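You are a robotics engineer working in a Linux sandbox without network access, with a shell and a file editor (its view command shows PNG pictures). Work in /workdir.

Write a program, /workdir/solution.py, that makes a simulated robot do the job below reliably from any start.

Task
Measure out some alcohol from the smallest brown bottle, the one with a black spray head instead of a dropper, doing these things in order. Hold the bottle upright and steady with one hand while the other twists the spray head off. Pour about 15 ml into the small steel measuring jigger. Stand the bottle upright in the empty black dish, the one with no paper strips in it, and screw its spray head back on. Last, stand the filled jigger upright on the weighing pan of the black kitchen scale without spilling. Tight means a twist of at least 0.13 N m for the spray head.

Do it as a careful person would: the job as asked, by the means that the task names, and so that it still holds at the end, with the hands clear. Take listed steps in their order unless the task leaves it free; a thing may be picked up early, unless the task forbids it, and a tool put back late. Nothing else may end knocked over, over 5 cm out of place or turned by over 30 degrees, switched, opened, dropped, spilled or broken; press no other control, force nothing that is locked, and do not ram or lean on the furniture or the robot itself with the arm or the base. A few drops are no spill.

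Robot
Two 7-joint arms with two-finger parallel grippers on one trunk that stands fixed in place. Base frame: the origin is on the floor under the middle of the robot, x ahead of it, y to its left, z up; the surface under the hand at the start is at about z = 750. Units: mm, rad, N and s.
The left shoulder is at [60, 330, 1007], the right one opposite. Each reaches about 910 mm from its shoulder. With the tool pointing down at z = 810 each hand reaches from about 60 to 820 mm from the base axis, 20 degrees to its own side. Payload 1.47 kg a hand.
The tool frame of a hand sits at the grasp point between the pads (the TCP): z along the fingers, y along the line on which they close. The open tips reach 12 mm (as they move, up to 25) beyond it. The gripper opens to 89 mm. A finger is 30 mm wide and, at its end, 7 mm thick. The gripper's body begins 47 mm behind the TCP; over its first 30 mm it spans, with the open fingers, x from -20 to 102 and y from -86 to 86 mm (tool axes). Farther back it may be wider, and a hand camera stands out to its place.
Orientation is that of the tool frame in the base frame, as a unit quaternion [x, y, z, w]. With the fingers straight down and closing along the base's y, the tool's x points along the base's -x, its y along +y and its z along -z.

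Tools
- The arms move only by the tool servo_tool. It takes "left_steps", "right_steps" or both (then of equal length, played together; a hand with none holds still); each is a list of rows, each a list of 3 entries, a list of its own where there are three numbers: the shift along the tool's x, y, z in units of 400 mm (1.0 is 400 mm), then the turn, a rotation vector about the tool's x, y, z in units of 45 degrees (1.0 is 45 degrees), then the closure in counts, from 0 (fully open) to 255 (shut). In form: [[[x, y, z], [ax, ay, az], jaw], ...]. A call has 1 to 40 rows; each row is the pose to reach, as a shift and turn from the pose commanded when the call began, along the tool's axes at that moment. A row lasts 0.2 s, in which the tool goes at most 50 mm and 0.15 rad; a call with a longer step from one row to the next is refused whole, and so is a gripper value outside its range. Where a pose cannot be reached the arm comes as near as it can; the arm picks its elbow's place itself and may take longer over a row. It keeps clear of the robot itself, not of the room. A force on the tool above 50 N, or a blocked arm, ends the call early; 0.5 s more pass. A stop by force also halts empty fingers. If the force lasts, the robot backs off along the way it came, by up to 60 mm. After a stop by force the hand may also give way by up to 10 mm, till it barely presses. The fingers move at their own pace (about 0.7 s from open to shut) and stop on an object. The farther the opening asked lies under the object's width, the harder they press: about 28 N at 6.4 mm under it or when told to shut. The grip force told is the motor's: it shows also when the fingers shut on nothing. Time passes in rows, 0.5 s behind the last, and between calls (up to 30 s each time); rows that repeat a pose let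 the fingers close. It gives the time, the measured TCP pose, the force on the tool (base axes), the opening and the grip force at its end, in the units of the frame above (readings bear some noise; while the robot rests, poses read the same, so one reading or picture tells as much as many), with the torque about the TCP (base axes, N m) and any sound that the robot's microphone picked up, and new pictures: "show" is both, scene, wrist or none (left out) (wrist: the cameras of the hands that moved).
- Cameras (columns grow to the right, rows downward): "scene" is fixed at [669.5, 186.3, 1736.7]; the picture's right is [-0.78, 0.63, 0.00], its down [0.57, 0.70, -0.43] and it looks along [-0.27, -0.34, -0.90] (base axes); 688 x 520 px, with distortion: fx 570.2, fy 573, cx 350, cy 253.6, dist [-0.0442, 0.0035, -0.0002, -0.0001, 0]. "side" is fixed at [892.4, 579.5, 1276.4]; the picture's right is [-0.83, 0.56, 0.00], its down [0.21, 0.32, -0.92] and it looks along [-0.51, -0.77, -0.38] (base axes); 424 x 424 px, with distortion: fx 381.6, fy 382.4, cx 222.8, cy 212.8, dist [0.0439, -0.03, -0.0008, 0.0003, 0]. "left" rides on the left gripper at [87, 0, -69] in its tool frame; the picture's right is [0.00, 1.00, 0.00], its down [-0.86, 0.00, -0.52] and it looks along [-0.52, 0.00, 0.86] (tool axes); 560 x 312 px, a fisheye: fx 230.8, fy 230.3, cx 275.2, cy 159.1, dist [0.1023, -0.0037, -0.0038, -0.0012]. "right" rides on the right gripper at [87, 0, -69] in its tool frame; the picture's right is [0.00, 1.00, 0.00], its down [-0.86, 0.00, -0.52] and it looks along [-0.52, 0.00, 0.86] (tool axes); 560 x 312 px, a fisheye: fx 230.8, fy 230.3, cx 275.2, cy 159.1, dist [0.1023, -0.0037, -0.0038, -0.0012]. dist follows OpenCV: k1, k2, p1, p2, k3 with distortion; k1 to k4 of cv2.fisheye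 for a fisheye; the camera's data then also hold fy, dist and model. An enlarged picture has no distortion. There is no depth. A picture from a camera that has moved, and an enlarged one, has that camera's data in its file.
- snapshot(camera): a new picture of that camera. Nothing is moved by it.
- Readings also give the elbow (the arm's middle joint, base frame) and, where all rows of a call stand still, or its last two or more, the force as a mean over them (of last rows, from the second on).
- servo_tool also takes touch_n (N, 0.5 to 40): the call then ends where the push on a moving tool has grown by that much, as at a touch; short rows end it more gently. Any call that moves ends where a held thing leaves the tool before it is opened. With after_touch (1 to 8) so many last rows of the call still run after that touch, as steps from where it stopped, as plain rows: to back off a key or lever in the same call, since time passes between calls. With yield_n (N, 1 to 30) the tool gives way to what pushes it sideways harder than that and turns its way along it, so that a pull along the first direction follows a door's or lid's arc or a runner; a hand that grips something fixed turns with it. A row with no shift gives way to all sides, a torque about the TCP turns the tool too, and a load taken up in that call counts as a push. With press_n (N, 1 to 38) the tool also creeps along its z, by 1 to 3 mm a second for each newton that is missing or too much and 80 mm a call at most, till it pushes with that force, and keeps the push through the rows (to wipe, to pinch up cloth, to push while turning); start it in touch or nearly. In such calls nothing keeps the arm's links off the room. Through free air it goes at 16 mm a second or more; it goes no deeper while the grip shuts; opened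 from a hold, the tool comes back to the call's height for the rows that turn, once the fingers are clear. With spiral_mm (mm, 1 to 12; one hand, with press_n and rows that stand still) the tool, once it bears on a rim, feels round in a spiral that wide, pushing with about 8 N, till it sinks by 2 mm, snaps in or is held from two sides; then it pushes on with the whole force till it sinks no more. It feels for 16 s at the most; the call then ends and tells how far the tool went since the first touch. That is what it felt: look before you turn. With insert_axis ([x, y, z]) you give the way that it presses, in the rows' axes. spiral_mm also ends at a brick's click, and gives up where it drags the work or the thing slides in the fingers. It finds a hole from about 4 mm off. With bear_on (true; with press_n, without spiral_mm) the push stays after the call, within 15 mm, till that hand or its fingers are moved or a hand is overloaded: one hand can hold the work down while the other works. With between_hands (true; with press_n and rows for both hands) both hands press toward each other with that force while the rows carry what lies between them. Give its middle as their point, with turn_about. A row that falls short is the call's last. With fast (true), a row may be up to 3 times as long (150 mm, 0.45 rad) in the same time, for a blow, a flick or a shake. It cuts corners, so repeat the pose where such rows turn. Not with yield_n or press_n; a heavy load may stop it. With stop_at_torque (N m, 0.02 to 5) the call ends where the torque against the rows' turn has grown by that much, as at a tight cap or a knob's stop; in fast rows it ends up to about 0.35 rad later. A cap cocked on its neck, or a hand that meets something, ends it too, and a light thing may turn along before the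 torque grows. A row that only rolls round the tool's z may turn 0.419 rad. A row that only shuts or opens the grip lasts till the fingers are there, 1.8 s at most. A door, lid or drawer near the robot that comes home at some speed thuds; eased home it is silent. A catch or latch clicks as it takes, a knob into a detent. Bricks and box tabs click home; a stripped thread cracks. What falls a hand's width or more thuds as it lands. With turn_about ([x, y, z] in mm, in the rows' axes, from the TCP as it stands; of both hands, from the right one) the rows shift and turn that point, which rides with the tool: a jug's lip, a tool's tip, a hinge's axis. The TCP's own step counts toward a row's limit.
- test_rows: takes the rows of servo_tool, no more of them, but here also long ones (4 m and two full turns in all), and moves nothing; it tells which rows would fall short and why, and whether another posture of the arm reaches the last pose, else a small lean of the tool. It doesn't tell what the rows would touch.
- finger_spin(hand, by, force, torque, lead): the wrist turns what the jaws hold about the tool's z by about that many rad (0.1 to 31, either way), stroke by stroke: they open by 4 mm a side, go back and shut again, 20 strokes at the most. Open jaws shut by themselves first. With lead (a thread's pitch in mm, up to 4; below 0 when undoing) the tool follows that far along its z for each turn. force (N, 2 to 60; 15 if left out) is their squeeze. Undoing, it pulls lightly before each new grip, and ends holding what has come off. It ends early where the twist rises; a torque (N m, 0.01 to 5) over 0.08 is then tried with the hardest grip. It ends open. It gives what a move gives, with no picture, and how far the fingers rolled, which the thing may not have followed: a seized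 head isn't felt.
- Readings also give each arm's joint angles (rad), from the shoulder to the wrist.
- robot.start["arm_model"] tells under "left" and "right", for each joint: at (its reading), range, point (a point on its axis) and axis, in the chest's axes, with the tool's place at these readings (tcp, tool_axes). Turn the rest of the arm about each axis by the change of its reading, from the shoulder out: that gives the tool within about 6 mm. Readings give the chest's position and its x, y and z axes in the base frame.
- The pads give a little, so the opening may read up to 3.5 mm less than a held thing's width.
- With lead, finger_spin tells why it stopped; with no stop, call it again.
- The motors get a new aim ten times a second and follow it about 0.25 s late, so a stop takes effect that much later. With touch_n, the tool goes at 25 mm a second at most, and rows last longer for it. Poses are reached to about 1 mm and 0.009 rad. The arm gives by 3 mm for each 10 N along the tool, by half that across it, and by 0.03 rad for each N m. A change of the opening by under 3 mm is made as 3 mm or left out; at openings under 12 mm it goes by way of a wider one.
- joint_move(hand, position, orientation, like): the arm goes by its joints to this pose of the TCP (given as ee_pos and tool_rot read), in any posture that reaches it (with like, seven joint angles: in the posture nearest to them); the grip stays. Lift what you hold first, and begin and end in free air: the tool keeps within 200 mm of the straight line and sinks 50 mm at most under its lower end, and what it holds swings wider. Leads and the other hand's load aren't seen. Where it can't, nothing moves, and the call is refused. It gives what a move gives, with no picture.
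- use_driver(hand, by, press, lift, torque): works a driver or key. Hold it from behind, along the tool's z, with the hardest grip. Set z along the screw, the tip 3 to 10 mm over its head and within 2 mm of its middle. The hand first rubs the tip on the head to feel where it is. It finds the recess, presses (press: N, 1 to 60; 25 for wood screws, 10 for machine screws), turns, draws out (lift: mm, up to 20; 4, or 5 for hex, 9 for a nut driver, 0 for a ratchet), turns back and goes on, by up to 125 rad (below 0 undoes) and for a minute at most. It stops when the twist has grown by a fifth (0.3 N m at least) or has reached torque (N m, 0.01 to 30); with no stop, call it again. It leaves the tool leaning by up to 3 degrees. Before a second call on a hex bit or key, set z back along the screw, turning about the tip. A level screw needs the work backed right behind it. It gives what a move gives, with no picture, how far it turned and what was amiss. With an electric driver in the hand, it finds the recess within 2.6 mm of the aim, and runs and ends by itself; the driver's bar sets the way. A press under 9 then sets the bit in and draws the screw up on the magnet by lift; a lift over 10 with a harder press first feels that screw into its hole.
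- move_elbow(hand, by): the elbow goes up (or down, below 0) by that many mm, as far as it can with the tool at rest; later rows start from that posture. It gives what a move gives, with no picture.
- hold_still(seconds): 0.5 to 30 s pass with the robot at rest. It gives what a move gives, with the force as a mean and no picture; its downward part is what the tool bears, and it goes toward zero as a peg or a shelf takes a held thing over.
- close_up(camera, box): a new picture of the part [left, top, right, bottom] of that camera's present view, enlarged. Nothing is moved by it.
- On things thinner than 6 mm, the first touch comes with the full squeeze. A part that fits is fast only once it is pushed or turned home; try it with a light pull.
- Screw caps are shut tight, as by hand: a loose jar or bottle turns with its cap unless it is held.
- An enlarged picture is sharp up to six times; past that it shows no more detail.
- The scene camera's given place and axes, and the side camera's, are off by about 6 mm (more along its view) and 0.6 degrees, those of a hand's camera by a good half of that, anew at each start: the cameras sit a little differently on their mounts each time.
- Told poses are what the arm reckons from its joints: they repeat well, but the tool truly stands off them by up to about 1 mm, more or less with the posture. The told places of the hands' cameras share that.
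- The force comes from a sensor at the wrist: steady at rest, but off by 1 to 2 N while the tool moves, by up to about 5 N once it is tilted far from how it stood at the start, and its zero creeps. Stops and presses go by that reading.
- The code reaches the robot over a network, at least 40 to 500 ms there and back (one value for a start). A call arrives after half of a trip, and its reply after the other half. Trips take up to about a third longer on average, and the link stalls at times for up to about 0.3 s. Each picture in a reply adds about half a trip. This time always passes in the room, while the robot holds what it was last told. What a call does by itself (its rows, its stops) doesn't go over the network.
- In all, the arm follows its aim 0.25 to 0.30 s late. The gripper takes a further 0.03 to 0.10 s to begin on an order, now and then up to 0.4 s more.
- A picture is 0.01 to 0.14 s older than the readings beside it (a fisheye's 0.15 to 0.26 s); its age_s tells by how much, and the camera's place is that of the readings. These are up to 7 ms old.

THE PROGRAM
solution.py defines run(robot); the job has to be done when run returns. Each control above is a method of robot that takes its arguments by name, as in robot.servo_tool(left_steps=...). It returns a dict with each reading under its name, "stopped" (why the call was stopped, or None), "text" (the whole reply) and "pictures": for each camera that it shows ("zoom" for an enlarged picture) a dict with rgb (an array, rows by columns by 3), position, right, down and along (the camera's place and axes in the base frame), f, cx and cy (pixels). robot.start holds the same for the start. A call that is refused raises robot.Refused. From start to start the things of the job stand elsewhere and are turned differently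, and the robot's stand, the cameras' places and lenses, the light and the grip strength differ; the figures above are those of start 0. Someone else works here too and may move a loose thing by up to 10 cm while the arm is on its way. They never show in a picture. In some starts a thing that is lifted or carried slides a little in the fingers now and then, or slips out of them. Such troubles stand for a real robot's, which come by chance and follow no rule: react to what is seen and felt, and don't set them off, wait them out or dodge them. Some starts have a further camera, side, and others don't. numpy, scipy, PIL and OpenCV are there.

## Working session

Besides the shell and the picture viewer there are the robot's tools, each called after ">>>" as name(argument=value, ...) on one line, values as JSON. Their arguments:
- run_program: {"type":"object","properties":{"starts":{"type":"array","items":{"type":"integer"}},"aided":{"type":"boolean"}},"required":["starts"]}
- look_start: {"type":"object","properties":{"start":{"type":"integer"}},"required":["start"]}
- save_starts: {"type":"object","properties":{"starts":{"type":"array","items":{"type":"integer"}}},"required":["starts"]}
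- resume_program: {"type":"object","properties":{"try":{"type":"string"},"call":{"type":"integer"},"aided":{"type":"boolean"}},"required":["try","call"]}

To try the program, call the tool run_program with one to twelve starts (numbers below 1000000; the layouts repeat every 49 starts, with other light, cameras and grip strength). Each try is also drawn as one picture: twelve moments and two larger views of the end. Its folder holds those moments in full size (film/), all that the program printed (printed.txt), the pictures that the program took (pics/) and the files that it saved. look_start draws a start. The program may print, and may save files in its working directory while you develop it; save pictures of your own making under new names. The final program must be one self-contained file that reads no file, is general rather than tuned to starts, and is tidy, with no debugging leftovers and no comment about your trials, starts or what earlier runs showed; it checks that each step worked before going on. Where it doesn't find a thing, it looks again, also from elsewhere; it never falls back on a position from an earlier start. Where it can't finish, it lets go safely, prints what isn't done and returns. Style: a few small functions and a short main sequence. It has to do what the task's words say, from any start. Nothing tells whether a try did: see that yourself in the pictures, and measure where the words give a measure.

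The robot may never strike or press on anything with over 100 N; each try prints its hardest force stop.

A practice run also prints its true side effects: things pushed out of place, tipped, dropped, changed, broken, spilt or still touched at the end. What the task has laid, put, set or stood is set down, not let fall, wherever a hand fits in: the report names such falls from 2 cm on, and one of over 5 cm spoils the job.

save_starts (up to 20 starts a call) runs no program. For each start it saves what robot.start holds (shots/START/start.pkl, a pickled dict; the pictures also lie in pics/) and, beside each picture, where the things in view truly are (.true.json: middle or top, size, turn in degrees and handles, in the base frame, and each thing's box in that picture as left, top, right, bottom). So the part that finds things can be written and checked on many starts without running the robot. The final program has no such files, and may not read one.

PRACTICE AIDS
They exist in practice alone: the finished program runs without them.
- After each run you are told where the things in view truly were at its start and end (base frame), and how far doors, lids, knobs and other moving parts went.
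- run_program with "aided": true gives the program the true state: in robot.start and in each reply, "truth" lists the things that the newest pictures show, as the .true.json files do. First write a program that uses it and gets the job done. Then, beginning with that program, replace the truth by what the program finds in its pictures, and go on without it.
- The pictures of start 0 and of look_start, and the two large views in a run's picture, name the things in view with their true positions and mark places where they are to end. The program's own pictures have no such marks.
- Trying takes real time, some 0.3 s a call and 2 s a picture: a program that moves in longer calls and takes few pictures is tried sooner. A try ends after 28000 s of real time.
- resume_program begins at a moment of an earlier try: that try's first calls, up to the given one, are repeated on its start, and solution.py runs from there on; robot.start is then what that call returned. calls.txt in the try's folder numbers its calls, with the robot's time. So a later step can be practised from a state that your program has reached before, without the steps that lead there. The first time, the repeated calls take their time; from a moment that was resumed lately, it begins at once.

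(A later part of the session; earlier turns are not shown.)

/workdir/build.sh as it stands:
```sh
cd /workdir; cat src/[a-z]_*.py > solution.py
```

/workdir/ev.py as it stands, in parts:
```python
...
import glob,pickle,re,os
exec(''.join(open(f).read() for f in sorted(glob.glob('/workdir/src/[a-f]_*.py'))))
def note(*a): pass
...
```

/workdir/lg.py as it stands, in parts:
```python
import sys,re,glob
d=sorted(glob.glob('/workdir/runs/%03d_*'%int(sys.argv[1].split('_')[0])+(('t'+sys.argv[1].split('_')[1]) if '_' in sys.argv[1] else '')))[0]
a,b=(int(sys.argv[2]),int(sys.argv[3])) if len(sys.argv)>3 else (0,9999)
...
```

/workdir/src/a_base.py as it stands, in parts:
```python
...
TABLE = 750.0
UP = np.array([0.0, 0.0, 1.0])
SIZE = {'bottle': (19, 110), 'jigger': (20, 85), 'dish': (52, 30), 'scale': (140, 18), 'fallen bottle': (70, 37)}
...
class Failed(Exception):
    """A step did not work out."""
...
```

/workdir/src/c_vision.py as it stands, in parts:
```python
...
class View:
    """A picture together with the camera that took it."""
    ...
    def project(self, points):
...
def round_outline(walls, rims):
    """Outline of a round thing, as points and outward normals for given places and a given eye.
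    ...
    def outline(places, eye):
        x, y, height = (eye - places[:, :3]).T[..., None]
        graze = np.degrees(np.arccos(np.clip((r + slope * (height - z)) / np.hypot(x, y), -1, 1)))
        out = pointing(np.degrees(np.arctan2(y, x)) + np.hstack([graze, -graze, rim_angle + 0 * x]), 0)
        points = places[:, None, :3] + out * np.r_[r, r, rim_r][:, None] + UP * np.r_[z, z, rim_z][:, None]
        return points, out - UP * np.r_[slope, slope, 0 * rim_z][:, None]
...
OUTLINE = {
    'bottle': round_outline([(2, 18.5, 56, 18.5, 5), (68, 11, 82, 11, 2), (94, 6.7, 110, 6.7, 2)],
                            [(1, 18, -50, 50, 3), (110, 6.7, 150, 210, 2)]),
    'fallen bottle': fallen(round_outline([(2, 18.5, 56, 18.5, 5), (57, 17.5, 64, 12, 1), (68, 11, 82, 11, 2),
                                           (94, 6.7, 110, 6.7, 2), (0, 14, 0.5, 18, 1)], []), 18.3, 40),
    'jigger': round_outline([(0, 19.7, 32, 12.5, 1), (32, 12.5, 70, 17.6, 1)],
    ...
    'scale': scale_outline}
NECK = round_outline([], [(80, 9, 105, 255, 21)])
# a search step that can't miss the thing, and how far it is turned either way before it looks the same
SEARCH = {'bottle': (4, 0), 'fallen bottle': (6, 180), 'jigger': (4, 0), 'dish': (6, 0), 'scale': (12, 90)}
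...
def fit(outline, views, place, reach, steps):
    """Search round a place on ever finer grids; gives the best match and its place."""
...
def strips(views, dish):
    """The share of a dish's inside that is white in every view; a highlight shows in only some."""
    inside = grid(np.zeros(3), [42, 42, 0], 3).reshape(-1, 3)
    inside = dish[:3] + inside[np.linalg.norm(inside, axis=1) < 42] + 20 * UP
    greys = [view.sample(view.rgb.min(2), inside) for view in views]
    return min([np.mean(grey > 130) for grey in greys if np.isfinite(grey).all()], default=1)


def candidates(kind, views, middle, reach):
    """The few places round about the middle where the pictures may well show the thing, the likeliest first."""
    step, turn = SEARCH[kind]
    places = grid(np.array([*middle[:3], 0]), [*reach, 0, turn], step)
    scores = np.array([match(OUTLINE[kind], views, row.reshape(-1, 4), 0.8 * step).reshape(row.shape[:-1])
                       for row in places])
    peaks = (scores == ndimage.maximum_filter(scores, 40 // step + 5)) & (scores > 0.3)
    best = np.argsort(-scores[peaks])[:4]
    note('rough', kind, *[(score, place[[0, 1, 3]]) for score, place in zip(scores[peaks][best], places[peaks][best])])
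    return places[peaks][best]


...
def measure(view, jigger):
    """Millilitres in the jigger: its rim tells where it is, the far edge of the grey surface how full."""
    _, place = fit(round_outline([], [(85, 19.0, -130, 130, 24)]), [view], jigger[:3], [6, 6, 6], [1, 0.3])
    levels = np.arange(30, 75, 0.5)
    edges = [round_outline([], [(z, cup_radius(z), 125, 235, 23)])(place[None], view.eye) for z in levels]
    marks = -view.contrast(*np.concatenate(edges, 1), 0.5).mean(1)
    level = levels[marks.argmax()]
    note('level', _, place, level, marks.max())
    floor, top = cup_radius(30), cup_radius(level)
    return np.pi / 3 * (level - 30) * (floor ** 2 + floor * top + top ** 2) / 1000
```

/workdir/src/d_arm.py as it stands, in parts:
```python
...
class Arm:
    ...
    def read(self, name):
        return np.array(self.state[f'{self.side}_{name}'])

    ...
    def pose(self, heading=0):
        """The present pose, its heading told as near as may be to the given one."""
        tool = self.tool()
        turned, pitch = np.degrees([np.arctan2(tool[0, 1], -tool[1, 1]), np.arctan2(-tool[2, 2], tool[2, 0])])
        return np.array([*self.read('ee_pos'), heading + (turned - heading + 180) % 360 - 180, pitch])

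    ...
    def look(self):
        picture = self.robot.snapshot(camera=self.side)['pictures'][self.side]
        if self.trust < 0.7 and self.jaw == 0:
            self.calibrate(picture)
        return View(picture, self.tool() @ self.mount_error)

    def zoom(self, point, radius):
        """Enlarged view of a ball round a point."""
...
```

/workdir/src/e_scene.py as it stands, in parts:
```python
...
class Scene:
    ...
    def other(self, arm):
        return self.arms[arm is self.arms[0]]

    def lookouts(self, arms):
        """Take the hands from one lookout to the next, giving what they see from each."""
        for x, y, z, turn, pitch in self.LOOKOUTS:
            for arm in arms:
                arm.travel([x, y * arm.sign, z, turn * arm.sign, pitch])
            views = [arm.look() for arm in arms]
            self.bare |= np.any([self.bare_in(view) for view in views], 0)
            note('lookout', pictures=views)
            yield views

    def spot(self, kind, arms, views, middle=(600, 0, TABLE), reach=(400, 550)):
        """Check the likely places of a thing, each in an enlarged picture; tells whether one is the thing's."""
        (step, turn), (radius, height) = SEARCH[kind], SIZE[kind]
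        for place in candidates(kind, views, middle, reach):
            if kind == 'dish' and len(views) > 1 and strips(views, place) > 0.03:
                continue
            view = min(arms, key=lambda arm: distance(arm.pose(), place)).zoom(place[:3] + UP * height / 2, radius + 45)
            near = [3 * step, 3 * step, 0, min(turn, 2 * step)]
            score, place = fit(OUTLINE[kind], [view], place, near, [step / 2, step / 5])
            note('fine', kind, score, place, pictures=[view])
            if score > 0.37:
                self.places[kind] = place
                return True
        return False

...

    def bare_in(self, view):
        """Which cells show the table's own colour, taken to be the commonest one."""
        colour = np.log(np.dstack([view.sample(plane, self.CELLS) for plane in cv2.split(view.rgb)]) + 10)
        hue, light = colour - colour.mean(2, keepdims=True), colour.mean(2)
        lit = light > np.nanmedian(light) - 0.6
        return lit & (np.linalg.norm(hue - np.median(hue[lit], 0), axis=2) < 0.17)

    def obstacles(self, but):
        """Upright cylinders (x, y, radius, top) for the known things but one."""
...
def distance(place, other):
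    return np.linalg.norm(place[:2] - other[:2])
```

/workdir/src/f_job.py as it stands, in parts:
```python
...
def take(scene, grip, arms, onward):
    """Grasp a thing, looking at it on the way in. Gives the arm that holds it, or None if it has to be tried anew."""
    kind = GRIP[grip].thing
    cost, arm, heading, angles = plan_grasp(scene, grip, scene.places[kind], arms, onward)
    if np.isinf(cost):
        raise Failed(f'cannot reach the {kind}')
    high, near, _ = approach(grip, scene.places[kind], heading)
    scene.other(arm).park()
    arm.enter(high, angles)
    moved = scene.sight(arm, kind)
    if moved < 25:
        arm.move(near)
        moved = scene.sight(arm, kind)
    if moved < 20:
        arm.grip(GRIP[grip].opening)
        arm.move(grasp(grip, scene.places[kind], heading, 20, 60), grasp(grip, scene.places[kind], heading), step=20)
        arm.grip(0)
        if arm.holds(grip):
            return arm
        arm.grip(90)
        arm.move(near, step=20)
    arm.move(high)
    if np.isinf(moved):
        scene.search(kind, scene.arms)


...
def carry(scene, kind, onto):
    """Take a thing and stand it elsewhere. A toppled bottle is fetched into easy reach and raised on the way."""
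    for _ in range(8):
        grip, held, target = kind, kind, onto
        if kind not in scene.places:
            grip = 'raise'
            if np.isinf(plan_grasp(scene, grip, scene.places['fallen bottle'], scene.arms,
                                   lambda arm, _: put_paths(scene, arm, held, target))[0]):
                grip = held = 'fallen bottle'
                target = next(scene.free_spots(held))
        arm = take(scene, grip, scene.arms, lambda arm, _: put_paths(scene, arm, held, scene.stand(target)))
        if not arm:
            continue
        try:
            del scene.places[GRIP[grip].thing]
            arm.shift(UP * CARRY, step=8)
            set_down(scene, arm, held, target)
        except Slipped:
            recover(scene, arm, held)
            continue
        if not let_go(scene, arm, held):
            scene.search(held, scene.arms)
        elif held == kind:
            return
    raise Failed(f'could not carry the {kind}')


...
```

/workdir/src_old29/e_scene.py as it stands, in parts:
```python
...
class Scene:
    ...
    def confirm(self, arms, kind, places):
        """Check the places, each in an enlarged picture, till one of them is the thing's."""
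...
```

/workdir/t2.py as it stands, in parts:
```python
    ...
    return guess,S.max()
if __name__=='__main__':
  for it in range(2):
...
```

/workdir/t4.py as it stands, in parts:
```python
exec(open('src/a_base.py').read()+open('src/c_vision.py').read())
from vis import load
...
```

View /workdir/v/a.png

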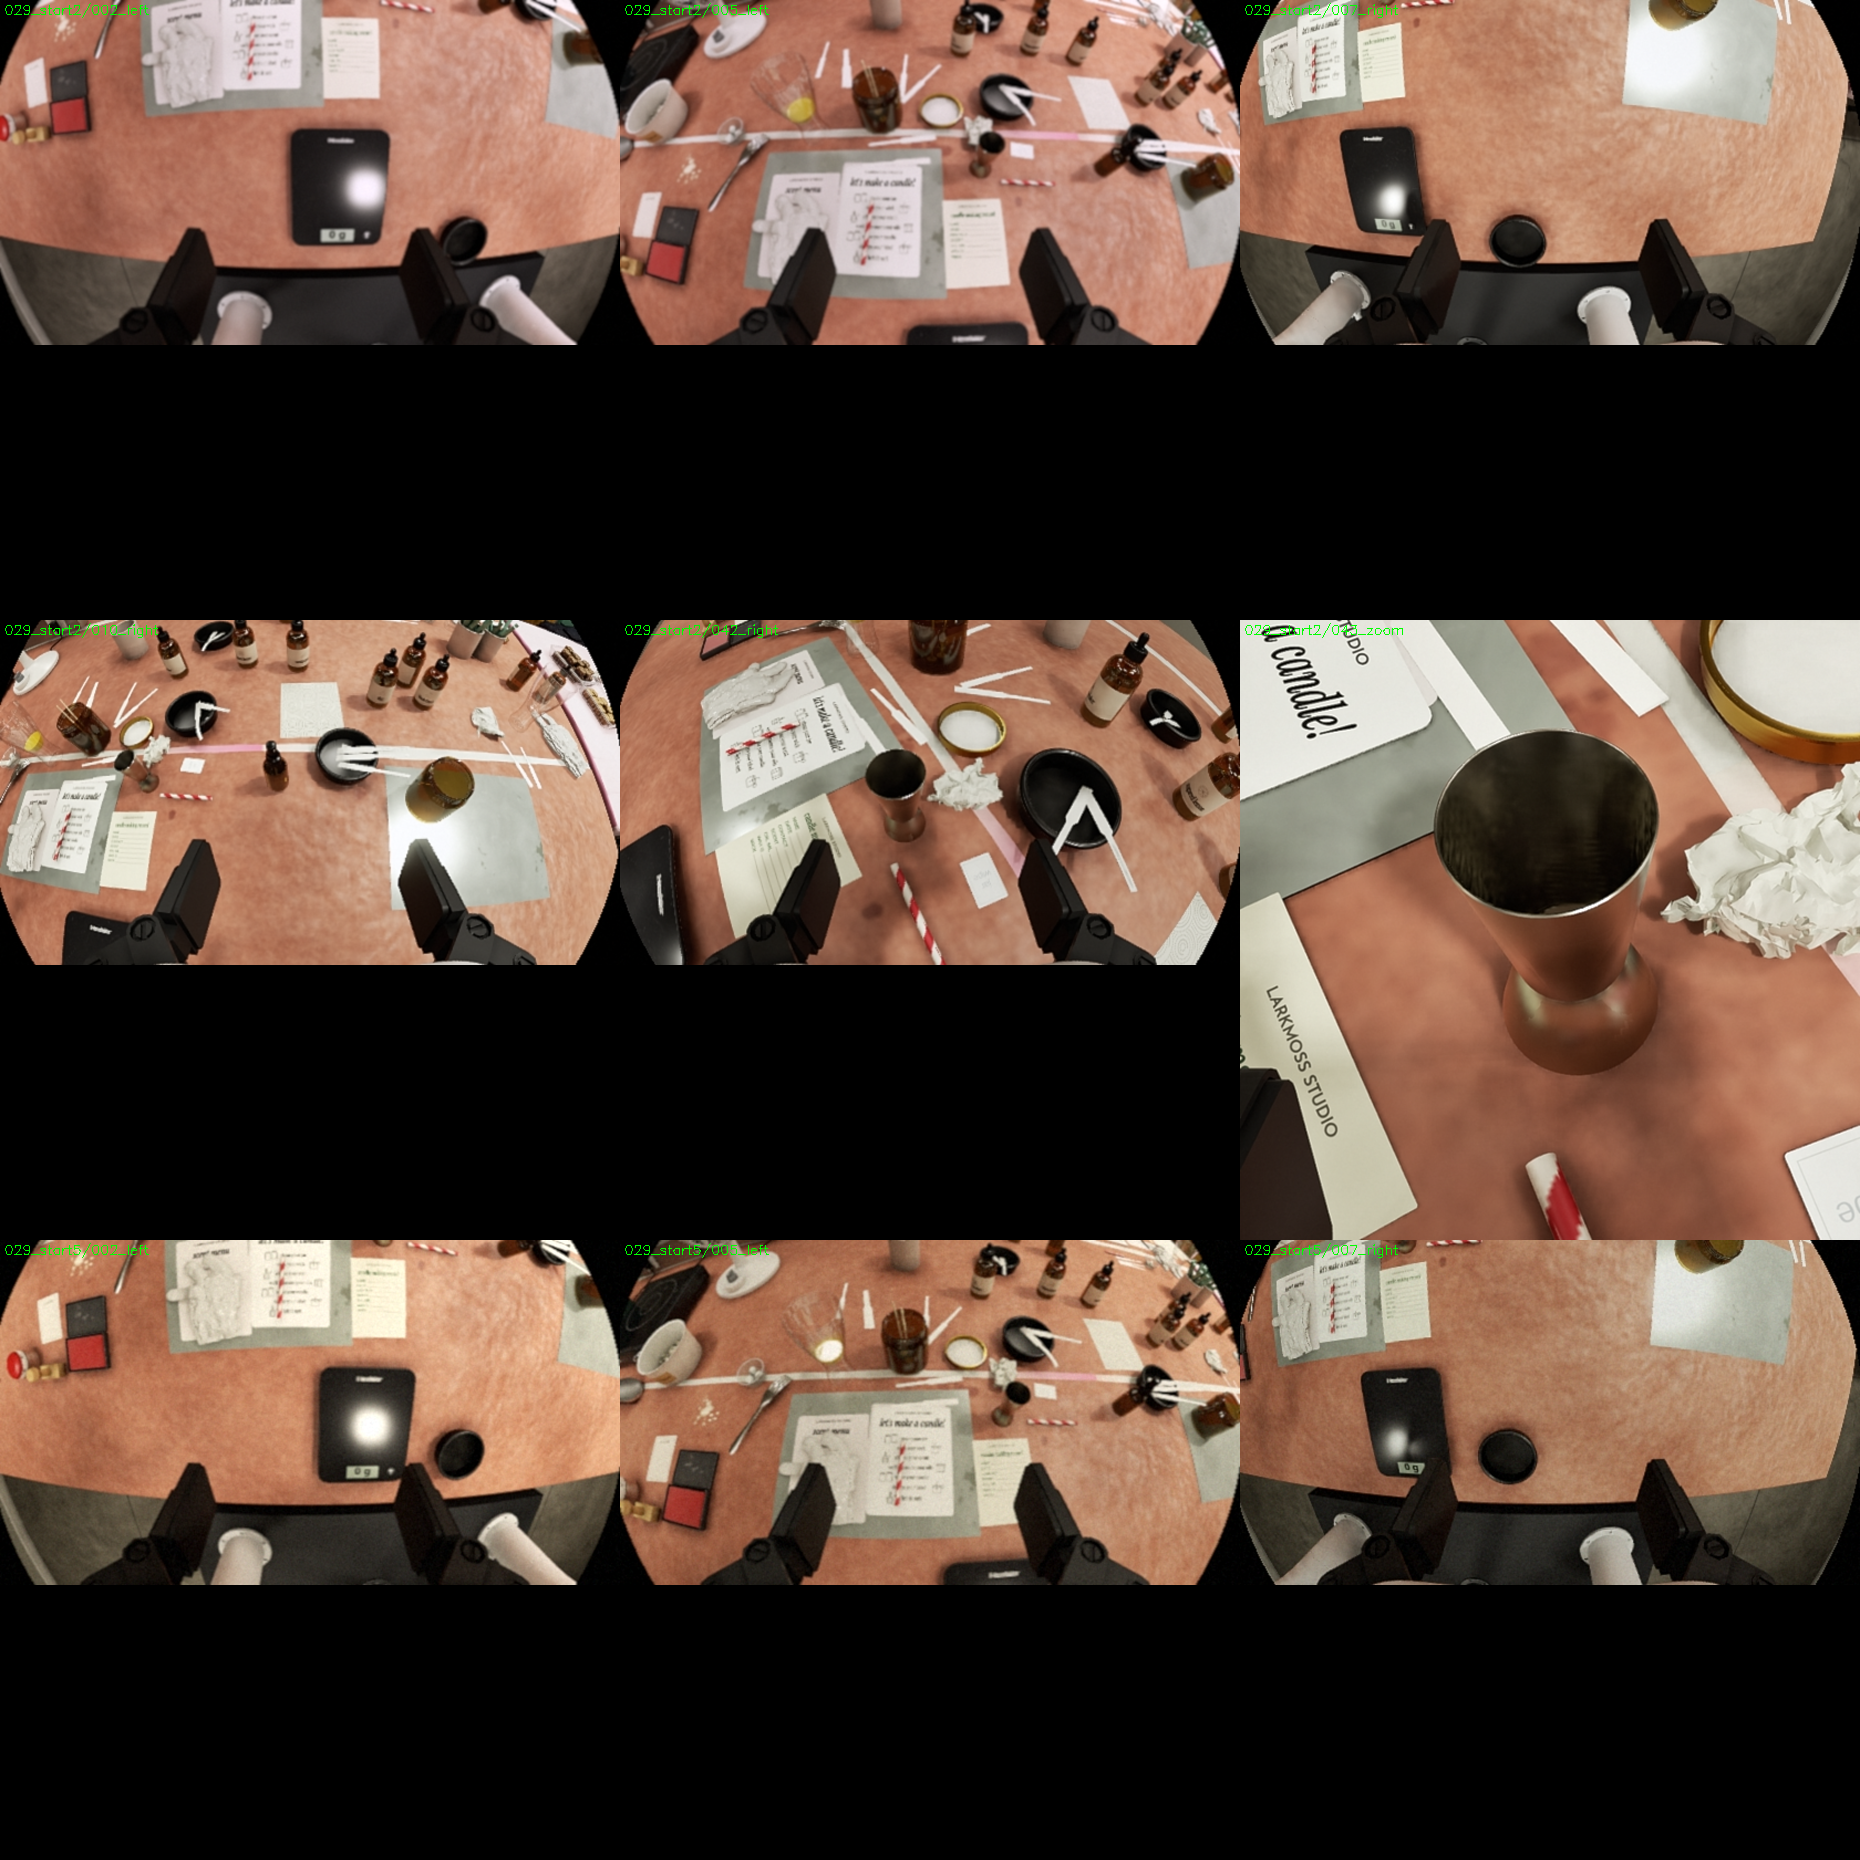

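```bash
cd /workdir; cat > pv.py <<'EOF'
"""saved views: load(run,n); python pv.py 30_0 v1 v2 ... -> v/a.png"""
import glob,pickle,sys,os
exec(''.join(open(f).read() for f in sorted(glob.glob('/workdir/src/[a-f]_*.py'))))
def note(*a,**k): pass
np.set_printoptions(precision=2,suppress=True,linewidth=200)
def rundir(r): return glob.glob('/workdir/runs/%03d_start%s'%(int(r.split('_')[0]),r.split('_')[1]))[0]
def loadf(f):
    w,t,p=pickle.load(open(f,'rb')); return w,t,[View(a,b) for a,b in p]
def load(r,n): return loadf(rundir(r)+'/view%03d.pkl'%n)
def allviews(runs,word):
    for r in runs:
        for d in sorted(glob.glob('/workdir/runs/%03d_*'%r),key=lambda d:int(d.split('start')[1])):
            for f in sorted(glob.glob(d+'/view*.pkl')):
                w,t,v=loadf(f)
                if w[0]==word: yield '%d_%s:%d'%(r,d.split('start')[1],int(f[-7:-4])),w,t,v
def draw(view,outline=None,place=None,label='',w=390):
    im=np.ascontiguousarray(view.picture['rgb'][:,:,::-1]); s=w/im.shape[1]; im=cv2.resize(im,None,fx=s,fy=s,interpolation=cv2.INTER_AREA)
    if outline is not None:
        for r,c in zip(*view.project(outline(place[None],view.eye)[0][0])): cv2.circle(im,(int((c+.5)*s),int((r+.5)*s)),1,(0,255,0),-1)
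    cv2.putText(im,label,(4,14),0,0.45,(255,255,0),1); return im
def sheet(ims,cols=4,out='/workdir/v/a.png'):
    rows=[]
    for i in range(0,len(ims),cols):
        r=ims[i:i+cols]; h=max(x.shape[0] for x in r); r=[np.pad(x,((0,h-x.shape[0]),(0,0),(0,0))) for x in r]
        rows.append(np.hstack(r+[r[0]*0]*(cols-len(r))))
    cv2.imwrite(out,np.vstack(rows))
if __name__=='__main__':
    ims=[]
    for a in sys.argv[1:]:
        if '_' in a: r=a; continue
        w,t,vs=load(r,int(a))
        for v in vs:
            o=(OUTLINE[w[1]],w[3]) if w[0]=='fine' else (NECK,w[3]) if w[0]=='neck' else (None,None)
            ims.append(draw(v,*o,f'{r}:{a} '+' '.join(x if isinstance(x,str) else f'{x:.2f}' for x in w[:3] if not isinstance(x,np.ndarray))))
    sheet(ims)
EOF
python pv.py 30_0 21 22 24 33 34 35 36 38 43 44 45 51
```

```text
(no output)
```

View /workdir/v/a.png

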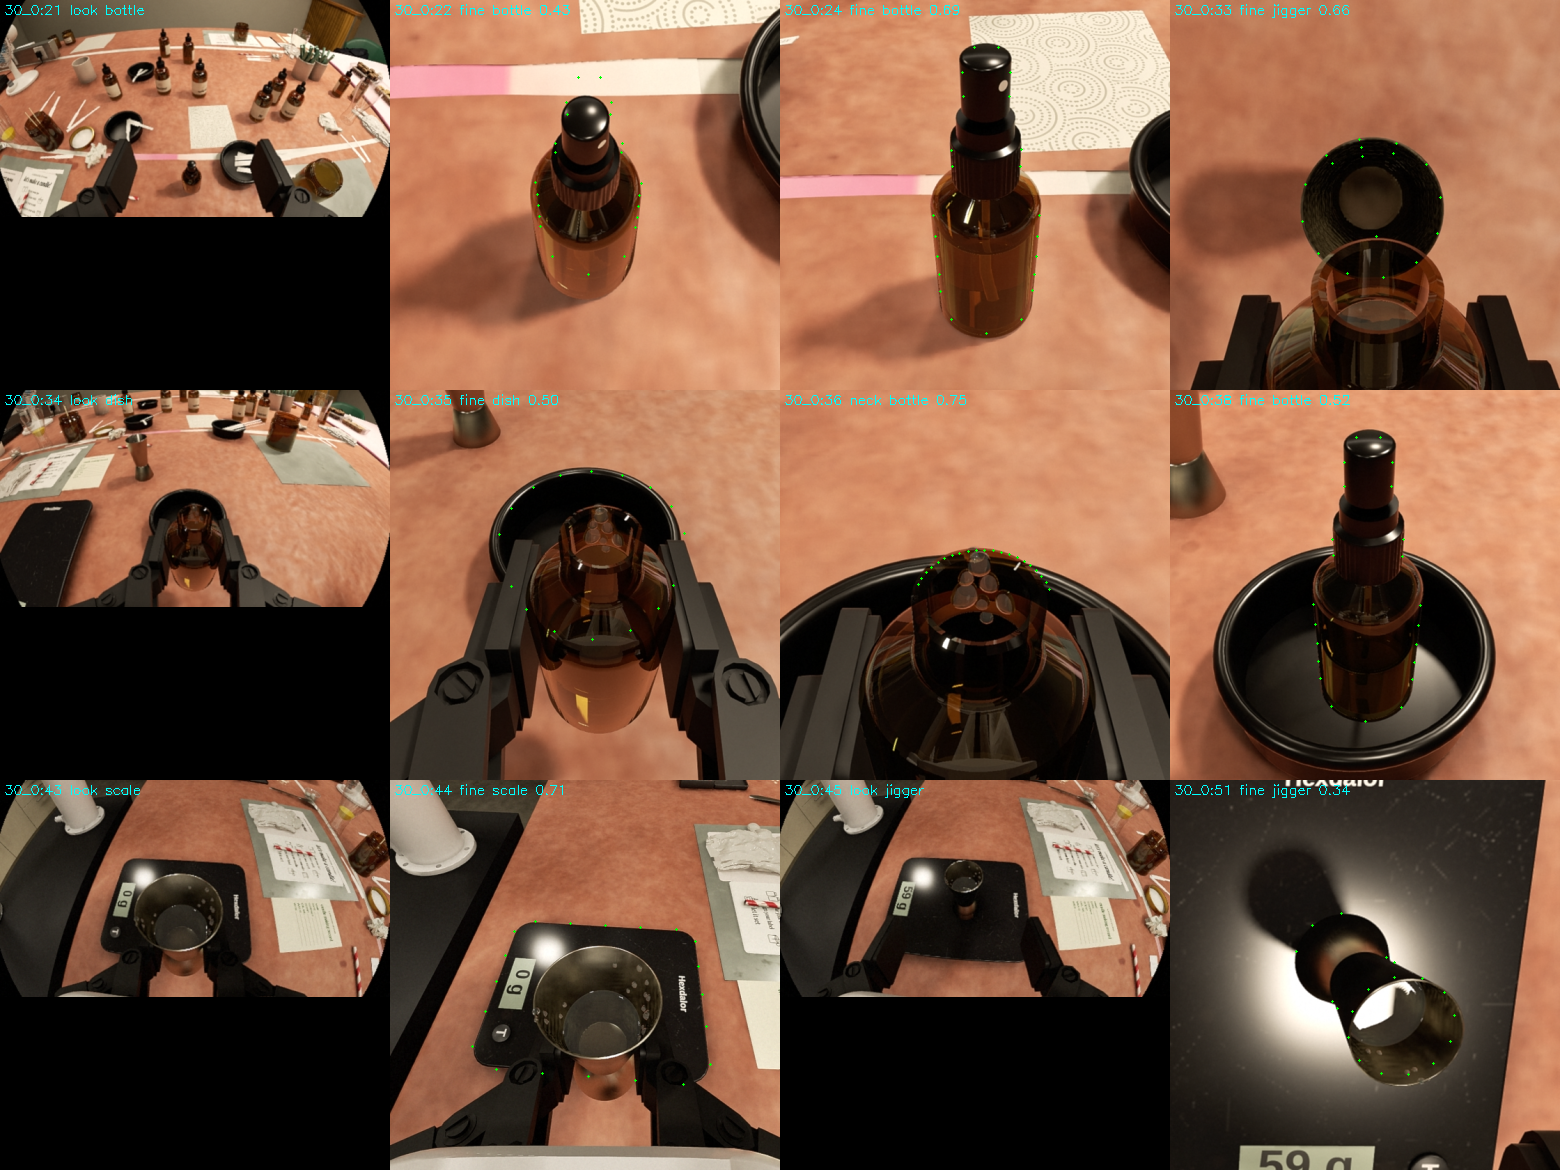

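```bash
cd /workdir; cat > t9.py <<'EOF'
from pv import *
RIM=round_outline([], [(85, 19.0, -130, 130, 24)]); RIM2=round_outline([], [(85, 19.0, 0, 345, 24)])
for n,w,t,v in allviews([30],'fine'):
    if w[1]!='jigger': continue
    tr=np.array(t['jigger'],float); p=w[3].copy()
    if distance(p,tr)<30: p[2]=tr[2]
    out=[]
    for o in (RIM,RIM2):
        s,q=fit(o,v,p,[30,30,0,0],[1.2,0.4]); out+=[round(s,2),(q-tr)[:2]]
    print(n,round(w[2],2),'TRUE' if distance(p,tr)<30 else 'false',*out)
for n,w,t,v in allviews([30],'fine'):
    if w[1]=='bottle' and distance(w[3],np.array(t['bottle']))<15: print(n,'bottle as jigger',[round(fit(o,v,w[3],[30,30,0,0],[1.2,0.4])[0],2) for o in (RIM,RIM2)])
EOF
python t9.py
```

```text
Traceback (most recent call last):
  File "/workdir/t9.py", line 9, in <module>
    s,q=fit(o,v,p,[30,30,0,0],[1.2,0.4]); out+=[round(s,2),(q-tr)[:2]]
                                                            ~^~~
ValueError: operands could not be broadcast together with shapes (4,) (5,) 
```

```bash
cd /workdir; sed -i 's/(q-tr)\[:2\]/q[:2]-tr[:2]/' t9.py; python t9.py
```

```text
30_0:6 0.01 false 0.0 [ -81.6 -247.8] 0.0 [ -82.4 -247.4]
30_0:7 0.24 false 0.21 [-304.   -52.2] 0.19 [-303.2  -57.8]
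30_0:8 0.01 false 0.02 [-121.6 -115. ] 0.02 [-120.4 -115. ]
30_0:9 0.27 false 0.26 [-301.6  160.6] 0.35 [-301.2  161.4]
30_0:14 0.7 TRUE 0.81 [-2.4 -1.4] 0.82 [-2.4 -1.4]
30_0:16 0.67 TRUE 0.65 [-0.4 -0.6] 0.74 [ 0.  -0.6]
30_0:18 0.79 TRUE 0.84 [0.  0.2] 0.83 [0.4 0.2]
30_0:20 0.72 TRUE 0.9 [0.4 0.6] 0.9 [0.4 0.6]
30_0:33 0.66 TRUE 0.82 [-0.8 -0.2] 0.74 [-1.2 -0.2]
30_0:40 0.58 TRUE 0.83 [-0.8 -3. ] 0.74 [-0.8 -2.6]
30_0:42 0.63 TRUE 0.82 [ 0.4 -2.6] 0.88 [ 0.4 -2.2]
30_0:46 0.28 false 0.24 [-64.  -99.2] 0.31 [-64.4 -93.2]
30_0:47 0.24 false 0.24 [ 32.4 -25.2] 0.28 [46.  2.]
30_0:48 0.19 false 0.35 [ 80.4 -95.2] 0.3 [ 80. -96.]
30_0:49 0.21 false 0.24 [ 32.4 -38.8] 0.19 [ 32.  -39.2]
30_0:51 0.34 TRUE 0.35 [1.6 0.4] 0.28 [1.6 0.4]
30_0:52 0.29 false 0.21 [  80.8 -247.2] 0.2 [  76.8 -251.2]
30_0:53 0.28 false 0.26 [ 82.8 -28.8] 0.35 [ 83.2 -28. ]
30_0:55 0.19 false 0.23 [  82.4 -234.4] 0.19 [  83.2 -237.6]
30_0:57 0.0 false 0.0 [  50.4 -245.2] 0.0 [  50.4 -245.2]
30_0:58 0.22 false 0.26 [179.2 -96. ] 0.21 [210.4 -65.2]
30_0:59 0.09 false 0.26 [174.8 -42.4] 0.24 [177.6 -37.2]
30_0:61 0.22 false 0.29 [-79.6  -2.8] 0.35 [-79.2 -10.8]
30_1:3 0.18 false 0.2 [-285. -386.] 0.2 [-283.4 -385.2]
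30_1:7 0.65 TRUE 0.81 [2.2 0. ] 0.8 [2.2 0. ]
30_1:9 0.65 TRUE 0.7 [-1.  -0.4] 0.73 [-0.6 -0.4]
30_1:11 0.68 TRUE 0.75 [-0.6  0.4] 0.78 [-0.2  0.4]
30_1:13 0.64 TRUE 0.86 [0.4 1.2] 0.83 [0.4 1.2]
30_0:13 bottle as jigger [np.float64(0.3), np.float64(0.26)]
30_0:22 bottle as jigger [np.float64(0.34), np.float64(0.31)]
30_0:24 bottle as jigger [np.float64(0.32), np.float64(0.24)]
30_0:26 bottle as jigger [np.float64(0.24), np.float64(0.25)]
30_0:28 bottle as jigger [np.float64(0.29), np.float64(0.28)]
30_0:30 bottle as jigger [np.float64(0.25), np.float64(0.25)]
30_0:38 bottle as jigger [np.float64(0.27), np.float64(0.23)]
```

```bash
cd /workdir; cat > t9.py <<'EOF'
from pv import *
RIM=round_outline([], [(85, 19.0, -130, 130, 24)])
FINE=dict(OUTLINE,jigger=RIM)
from collections import defaultdict
res=defaultdict(list)
for n,w,t,v in allviews([30],'fine'):
    k=w[1]; tr=np.array(t[k],float); p=w[3].copy(); true=distance(p,tr)<30
    if true: p[2]=tr[2]
    step,turn=SEARCH[k]; out=[]
    for st in ([step/2,step/5],[step/3,step/8]):
        s,q=fit(FINE[k],v,p+[3,-2,0,0],[30,30,0,min(turn,2*step)],st); out+=[s,distance(q,tr)]
    res[k,true].append(out)
for k in sorted(res):
    a=np.array(res[k]); print(k,len(a)); 
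    if k[1]: print(a.T)
    else: print(np.sort(a[:,[0,2]],0)[-8:].T)
EOF
python t9.py
```

```text
('bottle', np.False_) 39
[[0.39 0.4  0.41 0.41 0.41 0.41 0.41 0.41]
 [0.38 0.38 0.38 0.38 0.38 0.38 0.38 0.38]]
('bottle', np.True_) 8
[[ 0.01  0.57  0.44  0.68  0.63  0.42  0.63  0.53]
 [45.37  1.44  6.85  0.89  1.28  5.5   1.28  1.22]
 [ 0.01  0.51  0.37  0.65  0.59  0.37  0.58  0.55]
 [54.89  3.97  6.53  1.15  2.17  3.42  2.03  0.78]]
('dish', np.True_) 3
[[0.62 0.5  0.51]
 [5.89 4.72 3.1 ]
 [0.53 0.46 0.41]
 [5.64 4.81 2.57]]
('jigger', np.False_) 16
[[0.25 0.26 0.28 0.28 0.32 0.32 0.37 0.38]
 [0.24 0.25 0.25 0.25 0.25 0.26 0.29 0.36]]
('jigger', np.True_) 12
[[0.83 0.75 0.9  0.9  0.89 0.85 0.79 0.36 0.9  0.78 0.83 0.89]
 [2.06 0.28 0.28 0.28 1.02 3.06 2.21 2.34 2.   1.44 0.89 0.82]
 [0.79 0.66 0.82 0.88 0.8  0.81 0.85 0.35 0.81 0.69 0.73 0.86]
 [2.46 0.85 0.56 0.47 1.1  2.9  2.54 1.85 2.14 1.21 0.59 1.02]]
('scale', np.True_) 3
[[0.68 0.68 0.63]
 [0.82 1.89 3.  ]
 [0.54 0.52 0.57]
 [1.84 2.5  3.83]]
```

```bash
cd /workdir; python - <<'EOF'
e=open('src/e_scene.py').read()
old=e[e.index("    def spot(self"):e.index("    def bare_in")]
new='''    def confirm(self, kind, arm, place):
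        """Check a place in an enlarged picture. At the thing's known place less proof will do."""
        (step, turn), (radius, height) = SEARCH[kind], SIZE[kind]
        view = arm.zoom(place[:3] + UP * height / 2, radius + 55)
        score, place = fit(RIM if kind == 'jigger' else OUTLINE[kind], [view], place,
                           [30, 30, 0, min(turn, 2 * step)], [step / 2, step / 5])
        note('fine', kind, score, place, pictures=[view])
        if score < (0.28 if kind in self.places and distance(place, self.places[kind]) < 15 else 0.4):
            return False
        self.places[kind] = place
        return True

    def spot(self, kind, arms, views, middle=(600, 0), reach=(400, 550)):
        """Tells whether the thing is at one of the places where the views seem to show it."""
        for place in candidates(kind, views, middle, reach):
            taken = any(distance(place, other) < other[2] + 15 for other in self.obstacles(kind))
            if taken or kind == 'dish' and len(views) > 1 and strips(views, place) > 0.03:
                continue
            if self.confirm(kind, min(arms, key=lambda arm: distance(arm.pose(), place)), place):
                return True
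        return False

    def survey(self):
        """Find the things of the job and the bare parts of the table."""
        missing = ['scale', 'dish', 'bottle', 'jigger']
        for number, views in enumerate(self.lookouts()):
            missing = [kind for kind in missing if not self.spot(kind, self.arms, views)]
            if number and not missing:
                return
        raise Failed(f'cannot find the {missing[0]}')

    def search(self, kind):
        """Find a thing again that is not where it was. The bottle may be standing or lying."""
        last, kinds = self.places.pop(kind), ['bottle', 'fallen bottle'] if 'bottle' in kind else [kind]
        for views in self.lookouts():
            if any(self.spot(kind, self.arms, views, last, [250, 250]) for kind in kinds):
                return
        raise Failed(f'cannot find the {kind} again')

    def sight(self, arm, kind):
        """Look for a thing at and about its known place; gives how far off it is, infinite if it is not seen."""
        last = self.places[kind]
        if self.confirm(kind, arm, last) or self.spot(kind, [arm], [arm.look()], last, [130, 130]):
            return distance(self.places[kind], last)
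        return np.inf

'''
e=e.replace(old,new)
e=e.replace('''    def lookouts(self, arms):''','''    def lookouts(self):''').replace("for arm in arms:\n                arm.travel","for arm in self.arms:\n                arm.travel").replace("views = [arm.look() for arm in arms]","views = [arm.look() for arm in self.arms]")
e=e.replace("return np.linalg.norm(place[:2] - other[:2])","return np.hypot(place[0] - other[0], place[1] - other[1])")
open('src/e_scene.py','w').write(e)
c=open('src/c_vision.py').read()
c=c.replace("NECK = round_outline([], [(80, 9, 105, 255, 21)])","NECK = round_outline([], [(80, 9, 105, 255, 21)])\nRIM = round_outline([], [(85, 19.0, -130, 130, 24)])")
c=c.replace("fit(round_outline([], [(85, 19.0, -130, 130, 24)]), [view], jigger[:3]","fit(RIM, [view], jigger[:3]")
c=c.replace("np.array([*middle[:3], 0])","np.array([*middle[:2], TABLE, 0])").replace("(scores > 0.3)","(scores > 0.33)")
open('src/c_vision.py','w').write(c)
f=open('src/f_job.py').read()
f=f.replace("scene.search(kind, scene.arms)","scene.search(kind)").replace("scene.search(held, scene.arms)","scene.search(held)")
open('src/f_job.py','w').write(f)
EOF
sh build.sh; python -c "import solution"
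```

```text
(no output)
```

>>> run_program(starts=[1,2,3,4,5,6], aided=true)

```text
start 1: the program ran to its end; ended at 444 s after 238 calls; force stops 0; side effects: none; picture: runs/031_start1/film.png
truly, at the start (base frame, mm): spray bottle middle [775.0, -144.0, 790.0], turned -50.0 degrees; jigger middle [773.0, 98.0, 793.0], turned -90.0 degrees; empty dish middle [465.0, -346.0, 765.0], turned -38.0 degrees; kitchen scale pan top [438.0, 130.0, 768.0], turned -90.0 degrees; kitchen scale tare button middle [334.0, 75.0, 769.0], slid to -0.0 (shut 0.0, open 2.0); kitchen scale middle [420.0, 130.0, 759.0], turned -90.0 degrees
truly, at the end (base frame, mm): spray bottle middle [466.0, -341.0, 795.0], turned -84.0 degrees; jigger middle [433.0, 127.0, 811.0], turned -68.0 degrees; empty dish middle [465.0, -346.0, 765.0], turned -38.0 degrees; kitchen scale pan top [438.0, 130.0, 768.0], turned -90.0 degrees; spray button middle [466.0, -341.0, 859.0], slid to -0.0 (shut 0.0, open 4.0); spray head middle [466.0, -341.0, 806.0], turned -14.0 degrees; kitchen scale middle [420.0, 130.0, 759.0], turned -90.0 degrees; kitchen scale tare button middle [334.0, 75.0, 769.0], slid to -0.0 (shut 0.0, open 2.0); used glove middle [641.0, 398.0, 764.0]; paper straw middle [661.0, 279.0, 756.0], turned 177.0 degrees; metal sheet middle [683.0, 324.0, 750.0], turned -89.0 degrees; scent menu middle [670.0, 397.0, 751.0], turned -88.0 degrees; instruction card middle [685.0, 263.0, 752.0], turned -90.0 degrees; scent menu middle [690.0, 270.0, 751.0], turned -91.0 degrees; record card middle [648.0, 114.0, 751.0], turned -88.0 degrees
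truly, parts that move: kitchen scale tare button slides from 0 (shut) to 2 (open) mm: -0 at the start, -0 to -0 on the way, -0 at the end; spray button slides from 0 (shut) to 4 (open) mm: -0 at the start, -0 to -0 on the way, -0 at the end
FAILED cannot find the jigger again

start 2: the program ran to its end; ended at 187 s after 85 calls; force stops 0; side effects: spray is still touched; picture: runs/031_start2/film.png
truly, at the start (base frame, mm): spray bottle middle [725.0, -144.0, 790.0], turned -50.0 degrees; jigger middle [723.0, 97.0, 793.0], turned -90.0 degrees; empty dish middle [260.0, -138.0, 765.0], turned -125.0 degrees; kitchen scale pan top [388.0, 130.0, 768.0], turned -90.0 degrees; kitchen scale middle [370.0, 130.0, 759.0], turned -90.0 degrees; kitchen scale tare button middle [284.0, 75.0, 769.0], slid to -0.0 (shut 0.0, open 2.0); record card middle [598.0, 114.0, 751.0], turned -88.0 degrees; paper straw middle [611.0, 279.0, 756.0], turned 177.0 degrees
truly, at the end (base frame, mm): spray bottle middle [434.0, -167.0, 794.0], turned -103.0 degrees; jigger middle [509.0, -59.0, 793.0], turned -127.0 degrees; empty dish middle [260.0, -138.0, 765.0], turned -125.0 degrees; kitchen scale pan top [388.0, 130.0, 768.0], turned -90.0 degrees; kitchen scale tare button middle [284.0, 75.0, 769.0], slid to -0.0 (shut 0.0, open 2.0); kitchen scale middle [370.0, 130.0, 759.0], turned -90.0 degrees; paper straw middle [695.0, 16.0, 754.0], turned -92.0 degrees; record card middle [598.0, 114.0, 751.0], turned -88.0 degrees; scent strip middle [733.0, -299.0, 783.0], turned -120.0 degrees; spray head middle [407.0, -516.0, 761.0], turned -46.0 degrees; spray button middle [370.0, -553.0, 761.0], slid to -0.0 (shut 0.0, open 4.0); candle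 jar middle [689.0, -401.0, 798.0], turned -20.0 degrees; dish with the black cherry strip middle [768.0, -261.0, 765.0], turned -90.0 degrees; scent strip middle [762.0, -303.0, 779.0], turned -100.0 degrees; scent strip middle [775.0, -305.0, 780.0], turned -97.0 degrees; wipe sachet middle [759.0, 17.0, 751.0], turned 172.0 degrees
truly, parts that move: kitchen scale tare button slides from 0 (shut) to 2 (open) mm: -0 at the start, -0 to -0 on the way, -0 at the end; spray button slides from 0 (shut) to 4 (open) mm: -0 at the start, -0 to -0 on the way, -0 at the end
FAILED the left hand lost what it held

start 3: the program ran to its end; ended at 517 s after 241 calls; force stops 0; side effects: none; picture: runs/031_start3/film.png
truly, at the start (base frame, mm): spray bottle middle [775.0, -94.0, 790.0], turned -50.0 degrees; jigger middle [851.0, -11.0, 793.0], turned -1.0 degrees; empty dish middle [390.0, -209.0, 765.0], turned -6.0 degrees; kitchen scale pan top [438.0, 180.0, 768.0], turned -90.0 degrees; kitchen scale tare button middle [334.0, 125.0, 769.0], slid to -0.0 (shut 0.0, open 2.0); kitchen scale middle [420.0, 180.0, 759.0], turned -90.0 degrees; record card middle [648.0, 164.0, 751.0], turned -88.0 degrees
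truly, at the end (base frame, mm): spray bottle middle [392.0, -201.0, 795.0], turned -87.0 degrees; jigger middle [433.0, 183.0, 811.0], turned 80.0 degrees; empty dish middle [390.0, -209.0, 765.0], turned -6.0 degrees; kitchen scale pan top [438.0, 180.0, 768.0], turned -90.0 degrees; spray button middle [392.0, -201.0, 859.0], slid to -0.0 (shut 0.0, open 4.0); spray head middle [392.0, -201.0, 806.0], turned -27.0 degrees; kitchen scale middle [420.0, 180.0, 759.0], turned -90.0 degrees; kitchen scale tare button middle [334.0, 125.0, 769.0], slid to -0.0 (shut 0.0, open 2.0); paper straw middle [661.0, 329.0, 756.0], turned 177.0 degrees; used glove middle [641.0, 448.0, 764.0]; record card middle [648.0, 164.0, 751.0], turned -88.0 degrees; instruction card middle [685.0, 313.0, 752.0], turned -90.0 degrees; scent menu middle [690.0, 320.0, 751.0], turned -91.0 degrees; metal sheet middle [683.0, 374.0, 750.0], turned -89.0 degrees; scent menu middle [670.0, 447.0, 751.0], turned -88.0 degrees; metal sheet middle [679.0, -438.0, 751.0], turned -93.0 degrees
truly, parts that move: kitchen scale tare button slides from 0 (shut) to 2 (open) mm: -0 at the start, -0 to -0 on the way, -0 at the end; spray button slides from 0 (shut) to 4 (open) mm: -0 at the start, -0 to -0 on the way, -0 at the end
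FAILED cannot find the jigger again

start 4: the program ran to its end; ended at 93 s after 43 calls; force stops 0; side effects: jigger tipped; picture: runs/031_start4/film.png
truly, at the start (base frame, mm): spray bottle middle [725.0, -94.0, 790.0], turned -50.0 degrees; jigger middle [721.0, -33.0, 793.0], turned -88.0 degrees; empty dish middle [393.0, -8.0, 765.0], turned -30.0 degrees; kitchen scale pan top [388.0, 180.0, 768.0], turned -90.0 degrees; kitchen scale middle [370.0, 180.0, 759.0], turned -90.0 degrees; kitchen scale tare button middle [284.0, 125.0, 769.0], slid to -0.0 (shut 0.0, open 2.0)
truly, at the end (base frame, mm): spray bottle middle [725.0, -94.0, 790.0], turned -50.0 degrees; jigger middle [593.0, -159.0, 770.0], turned -164.0 degrees; empty dish middle [393.0, -8.0, 765.0], turned -30.0 degrees; kitchen scale pan top [388.0, 180.0, 768.0], turned -90.0 degrees; kitchen scale middle [370.0, 180.0, 759.0], turned -90.0 degrees; kitchen scale tare button middle [284.0, 125.0, 769.0], slid to -0.0 (shut 0.0, open 2.0); paper straw middle [611.0, 329.0, 756.0], turned 177.0 degrees; used glove middle [591.0, 448.0, 764.0]; instruction card middle [635.0, 313.0, 752.0], turned -90.0 degrees; record card middle [598.0, 164.0, 751.0], turned -88.0 degrees; scent menu middle [640.0, 320.0, 751.0], turned -91.0 degrees; metal sheet middle [633.0, 374.0, 750.0], turned -89.0 degrees; candle jar middle [689.0, -351.0, 798.0], turned -20.0 degrees; scent menu middle [620.0, 447.0, 751.0], turned -88.0 degrees; metal sheet middle [629.0, -438.0, 751.0], turned -93.0 degrees; spray button middle [725.0, -94.0, 854.0], slid to -0.0 (shut 0.0, open 4.0)
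truly, parts that move: kitchen scale tare button slides from 0 (shut) to 2 (open) mm: -0 at the start, -0 to -0 on the way, -0 at the end; spray button slides from 0 (shut) to 4 (open) mm: -0 at the start, -0 to -0 on the way, -0 at the end
FAILED cannot find the jigger again

start 5: the program ran to its end; ended at 371 s after 213 calls; force stops 0; side effects: none; picture: runs/031_start5/film.png
truly, at the start (base frame, mm): spray bottle middle [725.0, -194.0, 790.0], turned -50.0 degrees; jigger middle [707.0, 58.0, 793.0], turned -25.0 degrees; empty dish middle [315.0, -119.0, 765.0], turned 42.0 degrees; kitchen scale pan top [388.0, 80.0, 768.0], turned -90.0 degrees; kitchen scale middle [370.0, 80.0, 759.0], turned -90.0 degrees; kitchen scale tare button middle [284.0, 25.0, 769.0], slid to -0.0 (shut 0.0, open 2.0); spray button middle [725.0, -194.0, 854.0], slid to -0.0 (shut 0.0, open 4.0); spray head middle [725.0, -194.0, 801.0], turned -50.0 degrees; record card middle [598.0, 64.0, 751.0], turned -88.0 degrees; paper straw middle [611.0, 229.0, 756.0], turned 177.0 degrees
truly, at the end (base frame, mm): spray bottle middle [311.0, -117.0, 795.0], turned -13.0 degrees; jigger middle [386.0, 77.0, 811.0], turned -36.0 degrees; empty dish middle [315.0, -119.0, 765.0], turned 42.0 degrees; kitchen scale pan top [388.0, 80.0, 768.0], turned -90.0 degrees; spray button middle [311.0, -117.0, 859.0], slid to -0.0 (shut 0.0, open 4.0); spray head middle [311.0, -117.0, 806.0], turned 48.0 degrees; used glove middle [591.0, 348.0, 764.0]; kitchen scale middle [370.0, 80.0, 759.0], turned -90.0 degrees; paper straw middle [611.0, 229.0, 756.0], turned 177.0 degrees; scent menu middle [620.0, 347.0, 751.0], turned -88.0 degrees; metal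 sheet middle [633.0, 274.0, 750.0], turned -89.0 degrees; instruction card middle [635.0, 213.0, 752.0], turned -90.0 degrees; scent menu middle [640.0, 220.0, 751.0], turned -91.0 degrees; kitchen scale tare button middle [284.0, 25.0, 769.0], slid to -0.0 (shut 0.0, open 2.0); candle jar middle [689.0, -451.0, 798.0], turned -20.0 degrees; record card middle [598.0, 64.0, 751.0], turned -88.0 degrees
truly, parts that move: kitchen scale tare button slides from 0 (shut) to 2 (open) mm: -0 at the start, -0 to -0 on the way, -0 at the end; spray button slides from 0 (shut) to 4 (open) mm: -0 at the start, -0 to -0 on the way, -0 at the end; dial turns from 0 (shut) to 355 (open) degrees: 0 at the start, 0 to 0 on the way, 0 at the end
FAILED cannot find the jigger again

start 6: the program ran to its end; ended at 91 s after 45 calls; force stops 0; side effects: jigger tipped; picture: runs/031_start6/film.png
truly, at the start (base frame, mm): spray bottle middle [775.0, -144.0, 790.0], turned -50.0 degrees; jigger middle [801.0, -62.0, 793.0], turned 117.0 degrees; empty dish middle [396.0, -191.0, 765.0], turned 6.0 degrees; kitchen scale pan top [438.0, 130.0, 768.0], turned -90.0 degrees; kitchen scale tare button middle [334.0, 75.0, 769.0], slid to -0.0 (shut 0.0, open 2.0); kitchen scale middle [420.0, 130.0, 759.0], turned -90.0 degrees
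truly, at the end (base frame, mm): spray bottle middle [775.0, -144.0, 790.0], turned -50.0 degrees; jigger middle [719.0, -113.0, 770.0], turned 69.0 degrees; empty dish middle [396.0, -191.0, 765.0], turned 6.0 degrees; kitchen scale pan top [438.0, 130.0, 768.0], turned -90.0 degrees; kitchen scale middle [420.0, 130.0, 759.0], turned -90.0 degrees; kitchen scale tare button middle [334.0, 75.0, 769.0], slid to -0.0 (shut 0.0, open 2.0); used glove middle [641.0, 398.0, 764.0]; paper straw middle [661.0, 279.0, 756.0], turned 177.0 degrees; metal sheet middle [683.0, 324.0, 750.0], turned -89.0 degrees; scent menu middle [670.0, 397.0, 751.0], turned -88.0 degrees; instruction card middle [685.0, 263.0, 752.0], turned -90.0 degrees; scent menu middle [690.0, 270.0, 751.0], turned -91.0 degrees; record card middle [648.0, 114.0, 751.0], turned -88.0 degrees
truly, parts that move: kitchen scale tare button slides from 0 (shut) to 2 (open) mm: -0 at the start, -0 to -0 on the way, -0 at the end; spray button slides from 0 (shut) to 4 (open) mm: -0 at the start, -0 to -0 on the way, -0 at the end
FAILED cannot find the jigger again
```

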